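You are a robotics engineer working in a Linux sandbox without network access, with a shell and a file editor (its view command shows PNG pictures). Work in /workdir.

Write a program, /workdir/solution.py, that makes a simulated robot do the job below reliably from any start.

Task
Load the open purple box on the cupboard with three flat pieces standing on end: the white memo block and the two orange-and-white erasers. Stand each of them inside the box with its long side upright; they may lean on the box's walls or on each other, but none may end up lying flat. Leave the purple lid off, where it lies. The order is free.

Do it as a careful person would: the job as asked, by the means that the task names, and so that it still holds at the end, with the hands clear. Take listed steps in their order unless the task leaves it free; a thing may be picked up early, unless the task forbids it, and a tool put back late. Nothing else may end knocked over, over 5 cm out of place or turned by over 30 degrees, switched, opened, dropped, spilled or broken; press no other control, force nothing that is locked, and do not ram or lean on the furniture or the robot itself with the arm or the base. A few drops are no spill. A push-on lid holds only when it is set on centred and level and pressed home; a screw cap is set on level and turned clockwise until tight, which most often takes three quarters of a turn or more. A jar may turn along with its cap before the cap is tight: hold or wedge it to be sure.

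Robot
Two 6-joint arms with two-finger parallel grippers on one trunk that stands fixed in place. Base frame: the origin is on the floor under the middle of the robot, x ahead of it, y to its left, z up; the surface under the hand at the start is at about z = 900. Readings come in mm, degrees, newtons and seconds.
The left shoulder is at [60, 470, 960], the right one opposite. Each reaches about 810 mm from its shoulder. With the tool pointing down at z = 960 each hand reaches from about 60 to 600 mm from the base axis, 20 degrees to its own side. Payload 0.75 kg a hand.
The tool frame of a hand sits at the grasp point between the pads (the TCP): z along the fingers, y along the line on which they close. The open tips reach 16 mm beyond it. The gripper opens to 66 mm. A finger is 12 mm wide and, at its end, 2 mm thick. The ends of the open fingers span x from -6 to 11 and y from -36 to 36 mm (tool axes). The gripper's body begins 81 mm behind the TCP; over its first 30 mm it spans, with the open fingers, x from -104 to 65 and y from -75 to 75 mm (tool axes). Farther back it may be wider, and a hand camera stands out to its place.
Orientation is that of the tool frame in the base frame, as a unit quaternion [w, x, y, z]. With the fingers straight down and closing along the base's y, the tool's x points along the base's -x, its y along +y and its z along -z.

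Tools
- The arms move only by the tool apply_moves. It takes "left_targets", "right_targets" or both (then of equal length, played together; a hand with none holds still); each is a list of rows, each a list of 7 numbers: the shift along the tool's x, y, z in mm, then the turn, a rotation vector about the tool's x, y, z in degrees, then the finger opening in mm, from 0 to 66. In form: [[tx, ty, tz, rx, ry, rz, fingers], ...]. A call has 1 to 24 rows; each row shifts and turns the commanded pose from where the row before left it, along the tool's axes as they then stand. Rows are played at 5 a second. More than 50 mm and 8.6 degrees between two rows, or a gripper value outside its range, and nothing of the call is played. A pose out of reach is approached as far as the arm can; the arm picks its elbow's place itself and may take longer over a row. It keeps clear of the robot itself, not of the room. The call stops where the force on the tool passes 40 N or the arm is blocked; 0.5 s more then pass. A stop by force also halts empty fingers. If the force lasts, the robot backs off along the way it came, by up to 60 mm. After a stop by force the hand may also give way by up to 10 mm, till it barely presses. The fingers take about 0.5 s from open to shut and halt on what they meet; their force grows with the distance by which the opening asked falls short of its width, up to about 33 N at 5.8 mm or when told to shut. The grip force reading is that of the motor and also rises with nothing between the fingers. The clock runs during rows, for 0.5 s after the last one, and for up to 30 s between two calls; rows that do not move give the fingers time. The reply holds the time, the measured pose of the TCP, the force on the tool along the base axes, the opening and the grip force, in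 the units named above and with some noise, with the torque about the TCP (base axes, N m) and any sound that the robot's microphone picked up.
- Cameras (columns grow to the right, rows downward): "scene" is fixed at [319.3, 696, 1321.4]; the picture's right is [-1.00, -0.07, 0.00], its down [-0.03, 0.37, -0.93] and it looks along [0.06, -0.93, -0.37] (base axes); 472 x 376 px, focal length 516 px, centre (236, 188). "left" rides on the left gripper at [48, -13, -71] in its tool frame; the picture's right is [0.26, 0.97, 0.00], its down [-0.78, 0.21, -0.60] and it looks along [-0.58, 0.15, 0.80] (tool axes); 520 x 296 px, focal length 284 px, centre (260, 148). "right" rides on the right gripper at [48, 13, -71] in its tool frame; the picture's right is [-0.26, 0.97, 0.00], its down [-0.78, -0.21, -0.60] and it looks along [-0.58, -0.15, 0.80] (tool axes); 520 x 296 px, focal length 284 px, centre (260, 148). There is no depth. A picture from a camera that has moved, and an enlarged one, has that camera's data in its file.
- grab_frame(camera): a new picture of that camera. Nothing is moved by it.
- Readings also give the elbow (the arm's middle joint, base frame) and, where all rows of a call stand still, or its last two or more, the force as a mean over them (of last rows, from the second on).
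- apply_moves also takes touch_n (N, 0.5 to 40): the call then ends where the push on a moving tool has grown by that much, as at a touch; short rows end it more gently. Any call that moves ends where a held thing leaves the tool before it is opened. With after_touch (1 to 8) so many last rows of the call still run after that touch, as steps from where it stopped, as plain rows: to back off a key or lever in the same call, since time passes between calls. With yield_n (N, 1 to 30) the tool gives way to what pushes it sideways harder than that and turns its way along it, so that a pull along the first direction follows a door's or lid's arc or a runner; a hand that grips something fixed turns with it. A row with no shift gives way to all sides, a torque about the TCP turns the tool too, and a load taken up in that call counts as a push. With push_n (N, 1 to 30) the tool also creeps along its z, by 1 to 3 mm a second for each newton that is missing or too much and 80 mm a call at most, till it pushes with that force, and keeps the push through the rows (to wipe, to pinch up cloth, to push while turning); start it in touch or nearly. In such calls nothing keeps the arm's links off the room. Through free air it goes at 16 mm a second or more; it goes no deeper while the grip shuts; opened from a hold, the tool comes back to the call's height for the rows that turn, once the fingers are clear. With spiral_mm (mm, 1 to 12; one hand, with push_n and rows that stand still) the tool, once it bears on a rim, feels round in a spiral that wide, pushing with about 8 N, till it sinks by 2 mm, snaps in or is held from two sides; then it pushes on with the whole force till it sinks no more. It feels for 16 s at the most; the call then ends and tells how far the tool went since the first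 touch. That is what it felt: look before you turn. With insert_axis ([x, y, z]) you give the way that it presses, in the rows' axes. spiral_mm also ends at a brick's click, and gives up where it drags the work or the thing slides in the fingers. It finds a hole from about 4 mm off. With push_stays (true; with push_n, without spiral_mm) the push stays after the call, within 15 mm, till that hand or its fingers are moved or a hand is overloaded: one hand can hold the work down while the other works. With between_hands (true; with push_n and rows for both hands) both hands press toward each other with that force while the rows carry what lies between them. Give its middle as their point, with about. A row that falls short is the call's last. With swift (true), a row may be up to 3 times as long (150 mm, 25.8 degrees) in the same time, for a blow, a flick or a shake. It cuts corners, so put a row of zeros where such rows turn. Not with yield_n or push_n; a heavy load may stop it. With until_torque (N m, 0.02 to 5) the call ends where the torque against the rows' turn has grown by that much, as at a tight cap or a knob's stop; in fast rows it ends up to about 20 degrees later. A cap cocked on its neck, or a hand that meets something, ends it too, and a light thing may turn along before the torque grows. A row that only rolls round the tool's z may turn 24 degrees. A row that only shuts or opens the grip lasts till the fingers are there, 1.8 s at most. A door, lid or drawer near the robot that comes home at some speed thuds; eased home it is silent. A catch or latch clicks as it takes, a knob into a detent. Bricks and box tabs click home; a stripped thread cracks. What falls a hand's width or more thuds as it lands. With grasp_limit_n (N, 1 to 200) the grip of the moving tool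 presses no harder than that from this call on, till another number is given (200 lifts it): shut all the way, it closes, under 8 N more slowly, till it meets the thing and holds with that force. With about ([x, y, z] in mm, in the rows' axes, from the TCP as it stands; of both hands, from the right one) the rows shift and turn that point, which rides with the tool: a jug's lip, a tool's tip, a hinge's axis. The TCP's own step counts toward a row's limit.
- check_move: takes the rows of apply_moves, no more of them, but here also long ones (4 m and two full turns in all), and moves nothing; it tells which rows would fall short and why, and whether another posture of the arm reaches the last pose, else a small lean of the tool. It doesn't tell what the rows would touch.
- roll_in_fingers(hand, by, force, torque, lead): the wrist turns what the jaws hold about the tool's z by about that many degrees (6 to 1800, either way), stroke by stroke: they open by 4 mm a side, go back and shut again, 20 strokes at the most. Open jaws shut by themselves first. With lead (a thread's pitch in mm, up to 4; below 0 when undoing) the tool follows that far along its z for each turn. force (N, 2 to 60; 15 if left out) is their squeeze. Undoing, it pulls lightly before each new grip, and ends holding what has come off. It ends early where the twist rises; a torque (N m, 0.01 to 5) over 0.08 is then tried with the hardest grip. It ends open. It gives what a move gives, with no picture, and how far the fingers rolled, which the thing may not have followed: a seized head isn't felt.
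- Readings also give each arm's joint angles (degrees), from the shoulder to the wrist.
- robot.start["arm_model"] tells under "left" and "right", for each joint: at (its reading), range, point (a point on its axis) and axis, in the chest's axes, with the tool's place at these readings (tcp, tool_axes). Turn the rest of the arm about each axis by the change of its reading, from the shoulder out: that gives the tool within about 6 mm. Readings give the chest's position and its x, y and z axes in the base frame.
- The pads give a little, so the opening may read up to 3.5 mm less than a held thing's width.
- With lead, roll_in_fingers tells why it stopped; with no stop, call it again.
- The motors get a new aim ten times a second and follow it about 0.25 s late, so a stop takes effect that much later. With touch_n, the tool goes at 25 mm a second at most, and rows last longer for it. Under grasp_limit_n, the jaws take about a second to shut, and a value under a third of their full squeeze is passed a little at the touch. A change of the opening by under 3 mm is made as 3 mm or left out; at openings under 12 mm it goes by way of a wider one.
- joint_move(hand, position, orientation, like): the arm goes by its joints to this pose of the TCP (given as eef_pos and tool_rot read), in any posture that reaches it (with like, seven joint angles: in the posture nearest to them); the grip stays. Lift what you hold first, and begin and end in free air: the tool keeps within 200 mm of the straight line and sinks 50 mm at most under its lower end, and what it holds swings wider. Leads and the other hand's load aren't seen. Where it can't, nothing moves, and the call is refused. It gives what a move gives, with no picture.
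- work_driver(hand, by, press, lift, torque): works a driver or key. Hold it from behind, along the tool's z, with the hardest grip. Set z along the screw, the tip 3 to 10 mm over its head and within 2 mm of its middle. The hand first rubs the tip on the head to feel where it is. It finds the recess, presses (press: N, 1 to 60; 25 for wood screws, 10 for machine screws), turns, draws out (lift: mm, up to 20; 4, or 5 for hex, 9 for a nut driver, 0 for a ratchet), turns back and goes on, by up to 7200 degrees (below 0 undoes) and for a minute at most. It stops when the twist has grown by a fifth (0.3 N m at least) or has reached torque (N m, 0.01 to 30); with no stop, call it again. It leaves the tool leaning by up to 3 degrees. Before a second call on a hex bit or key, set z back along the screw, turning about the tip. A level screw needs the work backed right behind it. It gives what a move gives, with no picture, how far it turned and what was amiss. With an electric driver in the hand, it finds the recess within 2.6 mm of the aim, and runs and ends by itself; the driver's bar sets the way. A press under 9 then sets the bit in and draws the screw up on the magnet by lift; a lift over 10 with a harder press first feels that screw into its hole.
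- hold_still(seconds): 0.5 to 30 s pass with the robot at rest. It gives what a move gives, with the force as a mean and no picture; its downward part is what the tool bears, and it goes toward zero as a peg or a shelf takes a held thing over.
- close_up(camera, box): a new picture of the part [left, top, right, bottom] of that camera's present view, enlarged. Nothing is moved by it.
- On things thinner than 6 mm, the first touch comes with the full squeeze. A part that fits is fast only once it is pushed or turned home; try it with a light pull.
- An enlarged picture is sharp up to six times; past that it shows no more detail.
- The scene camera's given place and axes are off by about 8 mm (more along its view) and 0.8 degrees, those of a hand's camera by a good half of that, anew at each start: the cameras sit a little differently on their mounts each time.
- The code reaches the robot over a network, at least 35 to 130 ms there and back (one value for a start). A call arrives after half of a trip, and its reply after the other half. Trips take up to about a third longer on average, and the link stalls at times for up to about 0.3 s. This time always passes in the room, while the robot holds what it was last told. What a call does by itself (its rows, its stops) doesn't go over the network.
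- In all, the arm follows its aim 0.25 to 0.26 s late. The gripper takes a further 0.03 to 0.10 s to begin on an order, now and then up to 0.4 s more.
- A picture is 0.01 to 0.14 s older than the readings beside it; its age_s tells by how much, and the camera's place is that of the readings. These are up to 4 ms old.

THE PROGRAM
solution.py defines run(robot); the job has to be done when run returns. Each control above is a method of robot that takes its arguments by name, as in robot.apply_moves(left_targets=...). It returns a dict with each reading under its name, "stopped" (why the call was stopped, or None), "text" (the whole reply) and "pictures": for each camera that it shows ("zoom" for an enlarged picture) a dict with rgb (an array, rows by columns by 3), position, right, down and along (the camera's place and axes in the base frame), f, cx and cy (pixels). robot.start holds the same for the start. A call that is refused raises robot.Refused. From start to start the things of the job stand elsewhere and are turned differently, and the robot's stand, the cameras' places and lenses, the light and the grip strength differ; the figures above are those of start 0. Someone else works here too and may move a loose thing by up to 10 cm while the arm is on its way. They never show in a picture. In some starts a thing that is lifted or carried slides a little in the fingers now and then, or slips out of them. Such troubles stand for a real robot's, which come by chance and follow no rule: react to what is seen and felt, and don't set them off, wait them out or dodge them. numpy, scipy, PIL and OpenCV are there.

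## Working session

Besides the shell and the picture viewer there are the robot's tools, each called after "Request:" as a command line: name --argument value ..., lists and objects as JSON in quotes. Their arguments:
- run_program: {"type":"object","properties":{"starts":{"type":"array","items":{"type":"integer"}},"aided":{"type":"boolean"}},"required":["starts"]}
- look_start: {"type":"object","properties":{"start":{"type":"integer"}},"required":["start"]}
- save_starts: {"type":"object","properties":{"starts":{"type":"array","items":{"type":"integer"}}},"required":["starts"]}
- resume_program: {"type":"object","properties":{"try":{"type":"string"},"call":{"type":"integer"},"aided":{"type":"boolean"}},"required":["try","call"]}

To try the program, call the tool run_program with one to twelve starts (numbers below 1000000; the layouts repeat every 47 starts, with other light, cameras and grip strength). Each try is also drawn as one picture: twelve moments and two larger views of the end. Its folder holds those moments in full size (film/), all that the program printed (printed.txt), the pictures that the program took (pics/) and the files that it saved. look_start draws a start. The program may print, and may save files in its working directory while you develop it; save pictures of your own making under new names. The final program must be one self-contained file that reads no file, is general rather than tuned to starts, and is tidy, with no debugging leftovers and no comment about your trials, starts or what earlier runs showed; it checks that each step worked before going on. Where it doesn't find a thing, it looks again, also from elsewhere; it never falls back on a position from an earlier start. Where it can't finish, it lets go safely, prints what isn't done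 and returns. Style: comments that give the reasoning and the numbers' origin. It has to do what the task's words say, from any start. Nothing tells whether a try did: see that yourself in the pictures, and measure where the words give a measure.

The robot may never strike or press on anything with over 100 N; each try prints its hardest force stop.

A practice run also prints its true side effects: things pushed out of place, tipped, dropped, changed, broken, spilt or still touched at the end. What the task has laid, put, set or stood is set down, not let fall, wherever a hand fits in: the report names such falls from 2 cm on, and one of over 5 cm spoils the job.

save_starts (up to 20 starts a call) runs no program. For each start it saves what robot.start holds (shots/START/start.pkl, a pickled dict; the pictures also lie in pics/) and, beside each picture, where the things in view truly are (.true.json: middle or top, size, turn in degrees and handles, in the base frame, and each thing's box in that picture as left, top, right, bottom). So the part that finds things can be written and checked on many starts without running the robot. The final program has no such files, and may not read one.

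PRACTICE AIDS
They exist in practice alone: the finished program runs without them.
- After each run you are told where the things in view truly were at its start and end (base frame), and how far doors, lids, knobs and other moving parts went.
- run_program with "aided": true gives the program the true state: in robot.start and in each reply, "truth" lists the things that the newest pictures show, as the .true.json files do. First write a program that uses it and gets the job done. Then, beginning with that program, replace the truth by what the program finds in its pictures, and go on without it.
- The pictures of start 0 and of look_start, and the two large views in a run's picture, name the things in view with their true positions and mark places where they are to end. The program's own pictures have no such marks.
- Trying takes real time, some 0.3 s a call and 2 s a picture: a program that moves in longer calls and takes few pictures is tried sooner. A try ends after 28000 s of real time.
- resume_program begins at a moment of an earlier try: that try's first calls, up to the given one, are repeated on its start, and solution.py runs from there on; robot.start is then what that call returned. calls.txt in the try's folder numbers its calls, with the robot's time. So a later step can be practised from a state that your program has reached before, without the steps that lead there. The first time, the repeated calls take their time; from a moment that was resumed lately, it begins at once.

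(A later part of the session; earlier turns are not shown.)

```bash
cd /workdir && grep -v "^right_\|^chest\|elbow\|moment\|tool_rot\|finger_force\|left_opening" runs/005_start0/printed.txt | sed 's/ dr \[[^]]*\]//' | cut -c1-230
```

```text
near jm left t 3.6 dp [ -0.7  -1.3 -14.8] dq [-0.22  1.96 -0.19 -0.29  0.53 -0.23] F [6.2, -13.4, 0.5]
near(0, 0, -6) left t 4.4 dp [ -1.   -1.1 -12.2] dq [-0.12  1.58 -0.05 -0.22  0.37  0.13] F [6.6, -10.5, 2.2]
near(0, 0, -6) left t 5.2 dp [-0.7 -0.9 -8.1] dq [-0.12  1.17 -0.29 -0.39  0.61  0.24] F [3.2, -7.2, 4.5]
near(0, 0, -6) left t 6.0 dp [-0.7 -0.6 -4.9] dq [-0.12  0.75 -0.2  -0.3   0.45  0.08] F [1.4, -4.5, 5.6]
near(0, 0, -6) left t 6.8 dp [-0.9 -0.3 -1.6] dq [-0.12  0.31 -0.2  -0.36  0.47  0.17] F [0.3, -1.5, 7.6]
near(0, 0, -6) left t 7.6 dp [-1.2 -0.1 -1.2] dq [-0.12  0.14 -0.17 -0.37  0.49  0.2 ] F [0.1, -1.2, 6.0]
near(0, 0, -6) left t 8.4 dp [-1.2  0.3 -1.4] dq [-0.12  0.15 -0.13 -0.42  0.49  0.29] F [0.0, -2.4, 7.3]
near(0, 0, 6) left t 9.2 dp [-2.2  1.4 -8.4] dq [-0.12  0.74  0.53  0.03 -0.01 -0.4 ] F [-4.6, 6.5, -3.0]
near(0, 0, 6) left t 10.0 dp [ -2.8   2.3 -14.3] dq [-0.12  1.21  0.9   0.24 -0.13 -0.63] F [-2.4, 6.1, -6.2]
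near(0, 0, 6) left t 10.8 dp [ -2.4   1.7 -17.2] dq [-0.12  1.65  0.8   0.1   0.05 -0.42] F [-0.9, 2.0, -6.9]
near(0, 0, 6) left t 11.6 dp [ -2.2   1.2 -19.9] dq [-0.12  1.97  0.81  0.11 -0.09 -0.36] F [0.0, -0.6, -8.5]
near(0, 0, 6) left t 12.4 dp [ -2.3   1.4 -20.7] dq [-0.12  1.98  0.85  0.18 -0.13 -0.47] F [0.4, 0.0, -7.9]
near(0, 0, 6) left t 13.2 dp [ -1.8   1.1 -20.2] dq [-0.12  1.96  0.81  0.11 -0.17 -0.43] F [0.2, -0.2, -8.6]
near(0, 0, -6) left t 14.0 dp [ -1.   -0.1 -12.9] dq [-0.12  1.58  0.05 -0.22  0.47  0.03] F [4.1, -5.2, 0.8]
near(0, 0, -6) left t 14.8 dp [-0.7 -0.4 -8. ] dq [-0.12  1.17 -0.29 -0.29  0.51  0.14] F [4.2, -6.7, 3.2]
near(0, 0, -6) left t 15.6 dp [-0.8 -0.1 -5.2] dq [-0.12  0.75 -0.1  -0.3   0.45  0.08] F [2.1, -5.4, 4.7]
near(0, 0, -6) left t 16.4 dp [-1.1  0.1 -2. ] dq [-0.12  0.31 -0.2  -0.36  0.47  0.27] F [1.2, -2.5, 6.6]
near(0, 0, -6) left t 17.3 dp [-1.3  0.6 -1.3] dq [-0.12  0.14 -0.07 -0.37  0.49  0.2 ] F [1.1, -2.2, 6.2]
near(0, 0, -6) left t 18.1 dp [-1.3  0.8 -1.6] dq [-0.12  0.15 -0.03 -0.32  0.39  0.19] F [1.1, -2.3, 7.1]
near(-5, 4, 0) left t 18.9 dp [ 0.7  1.6 -8.9] dq [ 0.18  1.21 -0.06 -0.21  0.33  0.12] F [5.2, -6.3, 3.6]
near(-5, 4, 0) left t 19.7 dp [  0.9   1.2 -15.6] dq [ 0.18  1.98  0.03 -0.09  0.25 -0.05] F [9.1, -11.5, 0.6]
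near(-5, 4, 0) left t 20.5 dp [  0.5   0.6 -14.2] dq [ 0.1   1.96 -0.07 -0.15  0.25 -0.02] F [8.6, -11.0, -0.7]
near(-5, 4, 0) left t 21.3 dp [  0.5   1.2 -13.6] dq [ 0.13  1.83 -0.05 -0.2   0.22 -0.01] F [9.0, -11.0, -0.9]
near(5, -4, 0) left t 22.1 dp [ -3.3   3.  -10.6] dq [-0.2   0.76  0.83  0.05  0.15 -0.42] F [-5.0, 6.3, -3.4]
near(5, -4, 0) left t 22.9 dp [-2.7  1.8 -5.6] dq [-0.22  0.28  0.53 -0.09  0.15 -0.05] F [-7.7, 9.0, -2.3]
near(5, -4, 0) left t 23.7 dp [-3.3  1.8 -6. ] dq [-0.22  0.21  0.64 -0.01  0.13 -0.18] F [-7.2, 9.0, -1.9]
near(5, -4, 0) left t 24.5 dp [-3.6  2.2 -6.6] dq [-0.22  0.25  0.77  0.08  0.09 -0.31] F [-8.5, 9.1, -2.3]
near hold left t 28.1 dp [-3.   1.5 -5.9] dq [-0.22  0.25  0.57 -0.02  0.19 -0.31] F [-5.9, 8.1, -1.2]
near hold left t 31.7 dp [-2.6  1.2 -5.6] dq [-0.22  0.35  0.47 -0.02  0.19 -0.31] F [-3.6, 6.6, 0.2]
mid jm left t 34.8 dp [-2.5  0.4 -9.8] dq [-0.09  0.41  0.88  0.15 -0.13 -0.63] F [-11.3, 13.3, -3.6]
mid(0, 0, -6) left t 35.6 dp [-1.1  0.6 -5.3] dq [-0.09  0.47  0.09  0.02  0.52 -0.02] F [-3.9, 1.5, 3.2]
mid(0, 0, -6) left t 36.4 dp [-0.4 -0.2 -4.1] dq [-0.09  0.4  -0.07  0.17  0.36 -0.29] F [1.3, -3.3, 6.4]
mid(0, 0, -6) left t 37.2 dp [-0.5 -0.2 -4.6] dq [-0.09  0.42 -0.01  0.3   0.19 -0.44] F [1.4, -3.0, 5.7]
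mid(0, 0, -6) left t 38.0 dp [-0.4 -0.2 -4.2] dq [-0.09  0.42 -0.01  0.2   0.3  -0.27] F [1.6, -3.0, 6.0]
mid(0, 0, -6) left t 38.8 dp [-0.5  0.  -4. ] dq [-0.09  0.4  -0.09  0.17  0.29 -0.28] F [0.4, -2.9, 5.2]
mid(0, 0, -6) left t 39.6 dp [-0.3  0.2 -3.8] dq [-0.09  0.47 -0.04  0.23  0.37 -0.27] F [1.3, -2.1, 5.6]
mid(0, 0, 6) left t 40.4 dp [ -1.2   0.4 -11. ] dq [-0.09  0.8   0.61  0.57 -0.21 -0.68] F [-5.6, 5.6, -1.2]
mid(0, 0, 6) left t 41.2 dp [ -1.1   0.6 -15. ] dq [-0.09  1.12  0.69  0.5  -0.1  -0.57] F [-7.4, 8.5, -3.6]
mid(0, 0, 6) left t 42.1 dp [ -1.4   0.3 -18.9] dq [-0.09  1.42  0.79  0.3  -0.21 -0.44] F [-7.0, 7.2, -5.5]
mid(0, 0, 6) left t 43.0 dp [ -1.   -0.6 -21.1] dq [-0.09  1.7   0.63 -0.03 -0.14 -0.09] F [-4.7, 5.7, -6.1]
mid(0, 0, 6) left t 43.8 dp [ -1.   -0.7 -23.8] dq [-0.09  1.97  0.59  0.02 -0.18 -0.22] F [-3.7, 4.2, -6.6]
mid(0, 0, 6) left t 44.6 dp [ -0.4  -1.1 -26.1] dq [-0.09  2.21  0.58  0.05 -0.23 -0.23] F [-3.3, 3.3, -7.5]
mid(0, 0, -6) left t 45.4 dp [  0.   -0.9 -20.5] dq [ 0.01  1.87  0.09 -0.38  0.22  0.28] F [9.9, -13.1, 2.6]
mid(0, 0, -6) left t 46.2 dp [  0.   -0.7 -16.8] dq [ 0.01  1.6  -0.17 -0.43  0.26  0.31] F [8.5, -11.7, 2.4]
mid(0, 0, -6) left t 47.0 dp [ -0.2   0.  -14.5] dq [ 0.01  1.32 -0.01 -0.3   0.29  0.16] F [6.3, -8.8, 2.2]
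mid(0, 0, -6) left t 47.8 dp [ -0.5   0.6 -12. ] dq [ 0.01  1.02  0.19 -0.2   0.2  -0.07] F [5.6, -7.3, 3.6]
mid(0, 0, -6) left t 48.6 dp [ 0.   0.  -6.8] dq [ 0.01  0.7  -0.19 -0.23  0.19  0.02] F [2.4, -3.8, 5.2]
mid(0, 0, -6) left t 49.4 dp [-0.7  0.8 -5.1] dq [ 0.01  0.37  0.06 -0.17  0.27  0.03] F [1.7, -2.3, 5.5]
mid(-5, 4, 0) left t 50.2 dp [  1.4   0.2 -15.2] dq [ 0.14  1.65 -0.34 -0.27  0.26  0.19] F [6.4, -8.7, 2.7]
mid(-5, 4, 0) left t 51.0 dp [  1.7   1.4 -25.5] dq [ 0.27  2.61 -0.08 -0.25  0.22  0.02] F [13.3, -14.2, -1.3]
mid(-5, 4, 0) left t 51.8 dp [  1.3   1.  -24.7] dq [ 0.11  2.46  0.01 -0.02  0.16 -0.16] F [12.1, -14.3, -0.4]
mid(-5, 4, 0) left t 52.6 dp [  1.3   1.2 -24.5] dq [ 0.15  2.5   0.04 -0.08  0.16 -0.25] F [11.9, -13.8, -0.9]
mid(5, -4, 0) left t 53.4 dp [ -2.3   2.6 -18.6] dq [ 0.01  1.16  1.11  0.28 -0.14 -0.56] F [-5.1, 6.1, -3.8]
mid(5, -4, 0) left t 54.2 dp [-3.7  1.3 -9.1] dq [-0.13  0.21  1.22  0.35 -0.38 -0.68] F [-10.5, 12.3, -2.3]
mid(5, -4, 0) left t 55.0 dp [-4.   1.3 -9.8] dq [-0.16  0.25  1.26  0.33 -0.44 -0.71] F [-10.1, 12.3, -2.4]
mid(5, -4, 0) left t 55.8 dp [-2.7  0.8 -9.4] dq [-0.09  0.37  0.96  0.13 -0.33 -0.37] F [-11.2, 12.9, -2.2]
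mid hold left t 59.4 dp [-2.   0.7 -9. ] dq [ 0.01  0.47  0.66  0.13 -0.23 -0.37] F [-8.9, 10.0, -1.0]
mid hold left t 63.0 dp [-1.5  0.7 -8.8] dq [ 0.01  0.57  0.56  0.13 -0.23 -0.37] F [-6.4, 7.8, -0.2]
far jm left t 64.6 dp [ -1.8  -0.8 -12.7] dq [-0.18  0.49  0.82 -0.05  0.   -0.12] F [-21.3, 18.7, -5.5]
far(0, 0, -6) left t 65.5 dp [-1.  -1.6 -7.5] dq [-0.08  0.77 -0.48 -0.42  0.61  0.35] F [2.9, -3.2, 6.1]
far(0, 0, -6) left t 66.3 dp [-0.6 -1.3 -7.5] dq [-0.08  0.81 -0.59 -0.31  0.57  0.32] F [4.3, -4.2, 6.4]
far(0, 0, -6) left t 67.1 dp [-1.  -1.3 -9.6] dq [-0.08  0.8  -0.23 -0.22  0.4   0.4 ] F [5.7, -5.9, 6.4]
far(0, 0, -6) left t 67.9 dp [ -1.1  -0.9 -10.4] dq [-0.08  0.76 -0.09 -0.24  0.4   0.3 ] F [4.7, -5.9, 6.0]
far(0, 0, -6) left t 68.7 dp [-0.5 -1.5 -6.7] dq [-0.08  0.78 -0.69 -0.48  0.56  0.5 ] F [2.7, -4.3, 5.5]
far(0, 0, -6) left t 69.5 dp [-0.5 -1.2 -7.1] dq [-0.08  0.77 -0.63 -0.44  0.59  0.63] F [3.2, -4.0, 5.5]
far(0, 0, 6) left t 70.3 dp [ -1.2  -0.7 -15. ] dq [-0.08  0.98  0.51 -0.08 -0.14  0.  ] F [-11.9, 10.5, -2.0]
far(0, 0, 6) left t 71.1 dp [ -1.2  -0.8 -15.8] dq [-0.08  1.06  0.41 -0.04 -0.    0.1 ] F [-18.8, 16.0, -4.2]
far(0, 0, 6) left t 71.9 dp [ -1.2  -0.7 -19.3] dq [-0.08  1.1   0.87 -0.02 -0.3   0.  ] F [-16.2, 13.3, -3.9]
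far(0, 0, 6) left t 72.7 dp [ -1.4  -0.9 -19.4] dq [-0.08  1.11  0.81 -0.11 -0.13  0.12] F [-15.9, 13.3, -5.2]
far(0, 0, 6) left t 73.5 dp [ -1.1  -0.7 -18.9] dq [-0.08  1.07  0.82 -0.12 -0.19  0.05] F [-17.5, 14.2, -5.8]
far(0, 0, 6) left t 74.3 dp [ -0.7  -0.7 -17.4] dq [-0.08  0.99  0.72 -0.05 -0.1   0.18] F [-18.4, 14.3, -5.7]
far(0, 0, -6) left t 75.1 dp [ -0.4  -1.1 -12. ] dq [-0.08  1.07 -0.38 -0.42  0.41  0.55] F [7.0, -7.2, 5.4]
far(0, 0, -6) left t 76.0 dp [ -0.3  -1.  -12.2] dq [-0.08  1.11 -0.39 -0.41  0.47  0.52] F [7.2, -7.7, 5.4]
far(0, 0, -6) left t 76.7 dp [ -0.2  -0.3 -15. ] dq [ 0.02  1.1  -0.03 -0.32  0.4   0.4 ] F [6.1, -5.1, 5.4]
far(0, 0, -6) left t 77.5 dp [ -0.2  -0.3 -12.2] dq [ 0.02  1.06 -0.29 -0.34  0.5   0.5 ] F [8.2, -6.5, 5.5]
far(0, 0, -6) left t 78.3 dp [ -0.7  -0.4 -12.3] dq [ 0.02  0.98 -0.19 -0.48  0.46  0.6 ] F [7.3, -7.1, 5.5]
far(0, 0, -6) left t 79.2 dp [ -0.3   0.  -10.2] dq [ 0.02  0.87 -0.23 -0.34  0.49  0.43] F [6.0, -5.8, 5.4]
far(-5, 4, 0) left t 80.0 dp [ -0.3   0.1 -35.8] dq [ 0.03  2.76  0.19 -0.23  0.28  0.26] F [21.6, -18.6, -0.5]
far(-5, 4, 0) left t 80.8 dp [ -0.2  -0.1 -36.1] dq [ 0.05  2.91  0.08 -0.31  0.23  0.37] F [20.0, -19.8, -1.1]
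far(-5, 4, 0) left t 81.6 dp [ -0.4   0.4 -36.2] dq [ 0.06  2.87  0.18 -0.09  0.18  0.15] F [19.7, -17.8, -0.3]
far(-5, 4, 0) left t 82.4 dp [ -0.6   0.7 -35.1] dq [ 0.07  2.75  0.25 -0.08  0.14  0.13] F [19.6, -17.8, -1.7]
far(5, -4, 0) left t 83.2 dp [ -2.2   1.7 -21.9] dq [ 0.06  1.07  1.38  0.31 -0.42 -0.35] F [-11.1, 9.1, -4.4]
far(5, -4, 0) left t 84.0 dp [ -1.7   1.6 -12.2] dq [ 0.05  0.41  1.08  0.19 -0.27 -0.23] F [-18.6, 17.5, -2.5]
far(5, -4, 0) left t 84.8 dp [ -1.9   1.6 -12.9] dq [ 0.03  0.36  1.19  0.37 -0.32 -0.44] F [-17.9, 17.0, -2.2]
far(5, -4, 0) left t 85.6 dp [ -2.    1.2 -12.2] dq [ 0.02  0.37  1.17  0.26 -0.31 -0.27] F [-18.9, 17.7, -2.7]
far hold left t 89.2 dp [ -1.7   0.7 -11.9] dq [-0.08  0.47  0.87  0.16 -0.21 -0.27] F [-15.1, 13.3, -1.1]
far hold left t 92.8 dp [ -1.5   0.5 -12.1] dq [-0.08  0.47  0.77  0.16 -0.11 -0.27] F [-12.2, 11.5, -1.1]
above left t 97.3 dp [ -0.1  -0.6 -11.2] dq [-0.05  1.63 -0.   -0.24  0.17  0.4 ] F [7.4, -5.8, -1.8]
pre left t 98.3 dp [-0.5 -0.2  0.9] dq [ 0.05  0.15 -0.47 -0.72  0.88  0.95] F [1.4, -1.8, 6.1]
STOPPED stopped in row 14 (left hand): the force on the tool changed by as much as was asked; the commanded pose now lies on the row's line, as far along as the tool got
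time_s: 101.8
left_eef_pos: [399.1, 260.4, 920.7]
left_ft_force: [-1.9, 0.7, -3.8]
left_joint angles: [35.5, -1.1, 0.0, 124.9, -16.0, 28.6, 27.1]
left joints allow a turn about the tool's z of: [200.0, -140.0]

after zero row [399.0, 260.7, 920.7] [5.1, -0.9, -1.5]
pre left t 104.7 dp [-1.2  0.9  0.2] dq [ 0.05 -0.15  0.13 -0.12  0.28  0.25] F [0.8, -1.2, 6.9]
STOPPED stopped in row 24 (left hand): the force on the tool changed by as much as was asked; the commanded pose now lies on the row's line, as far along as the tool got
time_s: 110.5
left_eef_pos: [400.0, 260.6, 920.8]
left_ft_force: [0.5, 0.3, -2.5]
left_joint angles: [35.5, -1.2, 0.0, 125.0, -16.6, 28.3, 28.3]
left joints allow a turn about the tool's z of: [200.0, -140.0]
ch
after zero row [398.9, 261.0, 920.6] [-0.3, 1.6, -2.8]
pre left t 113.4 dp [-0.7  0.6 -0.6] dq [-0.05  0.15 -0.17 -0.12  0.58 -0.15] F [0.8, 0.1, 6.4]
STOPPED stopped in row 6 (left hand): the force on the tool changed by as much as was asked; the commanded pose now lies on the row's line, as far along as the tool got
time_s: 115.2
left_eef_pos: [398.3, 260.3, 938.5]
left_ft_force: [-1.8, 0.7, -2.8]
left_joint angles: [35.6, -3.1, 0.0, 123.0, -14.2, 32.6, 25.8]
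left joints allow a turn about the tool's z of: [200.0, -150.0]
c
after zero row [398.2, 260.2, 938.5] [-0.6, -0.9, -2.6]
```

```bash
cd /workdir && ls -la . dev runs shots && cat dev/kin.py
```

```text
.:
total 48
drwxr-xr-x  7 agent agent 4096 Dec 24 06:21 .
drwxr-xr-x 22 root  root  4096 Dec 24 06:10 ..
-rw-r--r--  1 agent agent 1032 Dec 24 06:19 chk.py
drwxr-xr-x  3 agent agent 4096 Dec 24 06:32 dev
-rw-r--r--  1 agent agent  499 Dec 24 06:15 mont.py
drwxr-xr-x  2 agent agent 4096 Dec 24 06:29 pics
drwxr-xr-x  8 agent agent 4096 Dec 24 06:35 runs
drwxr-xr-x 19 agent agent 4096 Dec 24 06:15 shots
-rw-r--r--  1 agent agent 1438 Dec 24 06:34 solution.py
drwxr-xr-x  3 agent agent 4096 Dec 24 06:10 start0
-rw-r--r--  1 agent agent  521 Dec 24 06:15 summ.py
-rw-r--r--  1 agent agent  656 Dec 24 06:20 tile.py

dev:
total 1544
drwxr-xr-x 3 agent agent    4096 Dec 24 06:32 .
drwxr-xr-x 7 agent agent    4096 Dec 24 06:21 ..
drwxr-xr-x 2 agent agent    4096 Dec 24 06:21 __pycache__
-rw-r--r-- 1 agent agent    1619 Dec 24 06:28 col.py
-rw-r--r-- 1 agent agent    2524 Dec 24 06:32 emod.py
-rw-r--r-- 1 agent agent     760 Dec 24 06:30 feat.py
-rw-r--r-- 1 agent agent    2826 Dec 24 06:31 ffit.py
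-rw-r--r-- 1 agent agent    1216 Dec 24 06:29 fit1.py
-rw-r--r-- 1 agent agent   33633 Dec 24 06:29 fit1.txt
-rw-r--r-- 1 agent agent    2422 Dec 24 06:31 fit2.py
-rw-r--r-- 1 agent agent   17099 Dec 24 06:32 fit2.txt
-rw-r--r-- 1 agent agent 1456343 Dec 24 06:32 fits.pkl
-rw-r--r-- 1 agent agent     440 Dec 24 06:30 fv.py
-rw-r--r-- 1 agent agent    4354 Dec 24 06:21 kin.py
-rw-r--r-- 1 agent agent    6808 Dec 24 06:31 mounts.pkl
-rw-r--r-- 1 agent agent    7125 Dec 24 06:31 vis.py

runs:
total 32
drwxr-xr-x 8 agent agent 4096 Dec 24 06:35 .
drwxr-xr-x 7 agent agent 4096 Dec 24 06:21 ..
drwxr-xr-x 4 agent agent 4096 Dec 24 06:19 002_start0
drwxr-xr-x 4 agent agent 4096 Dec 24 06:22 003_start0
drwxr-xr-x 4 agent agent 4096 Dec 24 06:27 004_start0
drwxr-xr-x 4 agent agent 4096 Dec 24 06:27 004_start11
drwxr-xr-x 4 agent agent 4096 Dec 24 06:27 004_start13
drwxr-xr-x 4 agent agent 4096 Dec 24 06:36 005_start0

shots:
total 76
drwxr-xr-x 19 agent agent 4096 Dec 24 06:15 .
drwxr-xr-x  7 agent agent 4096 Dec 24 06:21 ..
drwxr-xr-x  3 agent agent 4096 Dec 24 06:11 0
drwxr-xr-x  3 agent agent 4096 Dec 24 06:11 1
drwxr-xr-x  3 agent agent 4096 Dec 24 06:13 10
drwxr-xr-x  3 agent agent 4096 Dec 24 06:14 11
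drwxr-xr-x  3 agent agent 4096 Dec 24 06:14 12
drwxr-xr-x  3 agent agent 4096 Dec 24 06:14 13
drwxr-xr-x  3 agent agent 4096 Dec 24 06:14 15
drwxr-xr-x  3 agent agent 4096 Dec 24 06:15 16
drwxr-xr-x  3 agent agent 4096 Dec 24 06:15 17
drwxr-xr-x  3 agent agent 4096 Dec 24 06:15 18
drwxr-xr-x  3 agent agent 4096 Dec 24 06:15 19
drwxr-xr-x  3 agent agent 4096 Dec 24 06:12 3
drwxr-xr-x  3 agent agent 4096 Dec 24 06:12 4
drwxr-xr-x  3 agent agent 4096 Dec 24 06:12 6
drwxr-xr-x  3 agent agent 4096 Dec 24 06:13 7
drwxr-xr-x  3 agent agent 4096 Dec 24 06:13 8
drwxr-xr-x  3 agent agent 4096 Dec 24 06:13 9
import numpy as np, pickle
from scipy.spatial.transform import Rotation as Rot
D=np.pi/180
SIDE={'left':1,'right':-1}
def Rx(a): c,s=np.cos(a*D),np.sin(a*D); return np.array([[1,0,0],[0,c,-s],[0,s,c]])
def Ry(a): c,s=np.cos(a*D),np.sin(a*D); return np.array([[c,0,s],[0,1,0],[-s,0,c]])
def Rz(a): c,s=np.cos(a*D),np.sin(a*D); return np.array([[c,-s,0],[s,c,0],[0,0,1]])
def T(R=np.eye(3),p=(0,0,0)):
    M=np.eye(4); M[:3,:3]=R; M[:3,3]=p; return M
def inv(M): return T(M[:3,:3].T,-M[:3,:3].T@M[:3,3])
def rv(R): return Rot.from_matrix(R).as_rotvec(degrees=True)
def Rv(v): return Rot.from_rotvec(v,degrees=True).as_matrix()
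def q2R(q): return Rot.from_quat(np.r_[q[1:],q[0]]).as_matrix()
def R2q(R): q=Rot.from_matrix(R).as_quat(); return [float(x) for x in np.r_[q[3],q[:3]]]
UP=np.array([59.55,0,300.]); FORE=300.; HAND=200.
def sh(h): return np.array([60.,470.*SIDE[h],960.])
def canon(h,j): s=-SIDE[h]; return np.array([s*j[0],j[1],j[3],s*j[4],j[5],s*j[6]])
def raw(h,q): s=-SIDE[h]; return [float(x) for x in [s*q[0],q[1],0,q[2],s*q[3],q[4],s*q[5]]]
def fk(h,q,full=False):
    R0=Rz(q[0]); R1=R0@Ry(q[1]); e=sh(h)+R1@UP; R2=R1@Ry(q[2]); w=e+R2[:,2]*FORE
    R3=R2@Rz(q[3]); R4=R3@Ry(q[4]); R=R4@Rz(q[5]); M=T(R,w+R[:,2]*HAND)
    if full: return M,np.array([sh(h),sh(h),e,w,w,w]),np.array([R0[:,2],R0[:,1],R0[:,1],R2[:,2],R3[:,1],R4[:,2]])
    return M
LO=np.array([-175,-104,2,-175,-105,-175.]);HI=np.array([175,70,178,175,126,175.])
def ik(h,M,flip=False):
    w=M[:3,3]-HAND*M[:3,2]-sh(h); r=np.hypot(w[0],w[1]); d=np.linalg.norm(w); L=np.linalg.norm(UP); a0=np.arctan2(UP[0],UP[2])/D
    c=(d*d-L*L-FORE**2)/(2*L*FORE)
    if abs(c)>1: return None
    b=np.arccos(c); q0=np.arctan2(w[1],w[0])/D
    q1=(np.arctan2(r,w[2])-np.arctan2(FORE*np.sin(b),L+FORE*np.cos(b)))/D-a0; q2=b/D+a0
    A=(Rz(q0)@Ry(q1+q2)).T@M[:3,:3]; s=-1 if flip else 1
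    q=np.array([q0,q1,q2,np.arctan2(s*A[1,2],s*A[0,2])/D,s*np.arccos(np.clip(A[2,2],-1,1))/D,np.arctan2(s*A[2,1],-s*A[2,0])/D])
    return q if (q>=LO).all() and (q<=HI).all() else None
def tool(p,head,tilt,roll=0):
    "tool pointing down, tilted toward heading `head`; roll 0 = camera underneath"
    return T(Rz(head)@Ry(180-tilt)@Rz(roll),p)
def campose(p): return T(np.array([p['right'],p['down'],p['along']]).T,p['position'])
class Rig:
    def __init__(s,robot):
        s.r=robot; s.last=dict(robot.start); s.log=[]
        s.cmd={h:s.pose(h) for h in SIDE}; s.open={h:66. for h in SIDE}
    def pose(s,h): return T(q2R(np.array(s.last[h+'_tool_rot'])),s.last[h+'_eef_pos'])
    def q(s,h): return canon(h,s.last[h+'_joint angles'])
    def upd(s,r):
        s.last.update(r)
        if r['stopped']: print('STOPPED',r['stopped'])
        return r
    def line(s,h,M,step=25,ang=6,opening=None,hold=0,**kw):
        if opening is not None: s.open[h]=opening
        A=s.cmd[h]; v=rv(A[:3,:3].T@M[:3,:3]); d=M[:3,3]-A[:3,3]
        n=max(1,int(np.ceil(max(np.linalg.norm(d)/step,np.linalg.norm(v)/ang))))
        rows=[];P=A
        for i in range(1,n+1):
            Q=T(A[:3,:3]@Rv(v*i/n),A[:3,3]+d*i/n); E=inv(P)@Q; rows.append([float(x) for x in np.r_[E[:3,3],rv(E[:3,:3]),s.open[h]]]); P=Q
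        rows+=[[0,0,0,0,0,0,s.open[h]]]*hold
        for i in range(0,len(rows),24): r=s.upd(s.r.apply_moves(**{h+'_targets':rows[i:i+24]},**kw))
        s.cmd[h]=M; return r
    def jm(s,h,M):
        q=ik(h,M)
        r=s.upd(s.r.joint_move(hand=h,position=[float(x) for x in M[:3,3]],orientation=R2q(M[:3,:3]),like=raw(h,q))); s.cmd[h]=M; return r
    def err(s,h,tag=''):
        P=s.pose(h); C=s.cmd[h]; qc=ik(h,C)
        print(tag,h,'t',s.last['time_s'],'dp',np.round(P[:3,3]-C[:3,3],1),'dr',np.round(rv(P[:3,:3]@C[:3,:3].T),1),'dq',None if qc is None else np.round(s.q(h)-qc,2),'F',s.last[h+'_ft_force'])
    def pic(s,cam,box=None,tag=''):
        r=s.r.grab_frame(camera=cam) if box is None else s.r.close_up(camera=cam,box=[float(x) for x in box])
        p=list(r['pictures'].values())[0]
        s.log.append(dict(cam=cam,tag=tag,pic=p,zoom=box,truth=r.get('truth'),state={k:v for k,v in s.last.items() if k not in('pictures','truth','text')},cmd=dict(s.cmd)))
        return p
    def save(s): pickle.dump(s.log,open('log.pkl','wb'))
def proj(p,X):
    q=(np.asarray(X)-p['position'])@np.array([p['right'],p['down'],p['along']]).T
    return q[...,:2]/q[...,2:]*p['f']+[p['cx'],p['cy']]
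```

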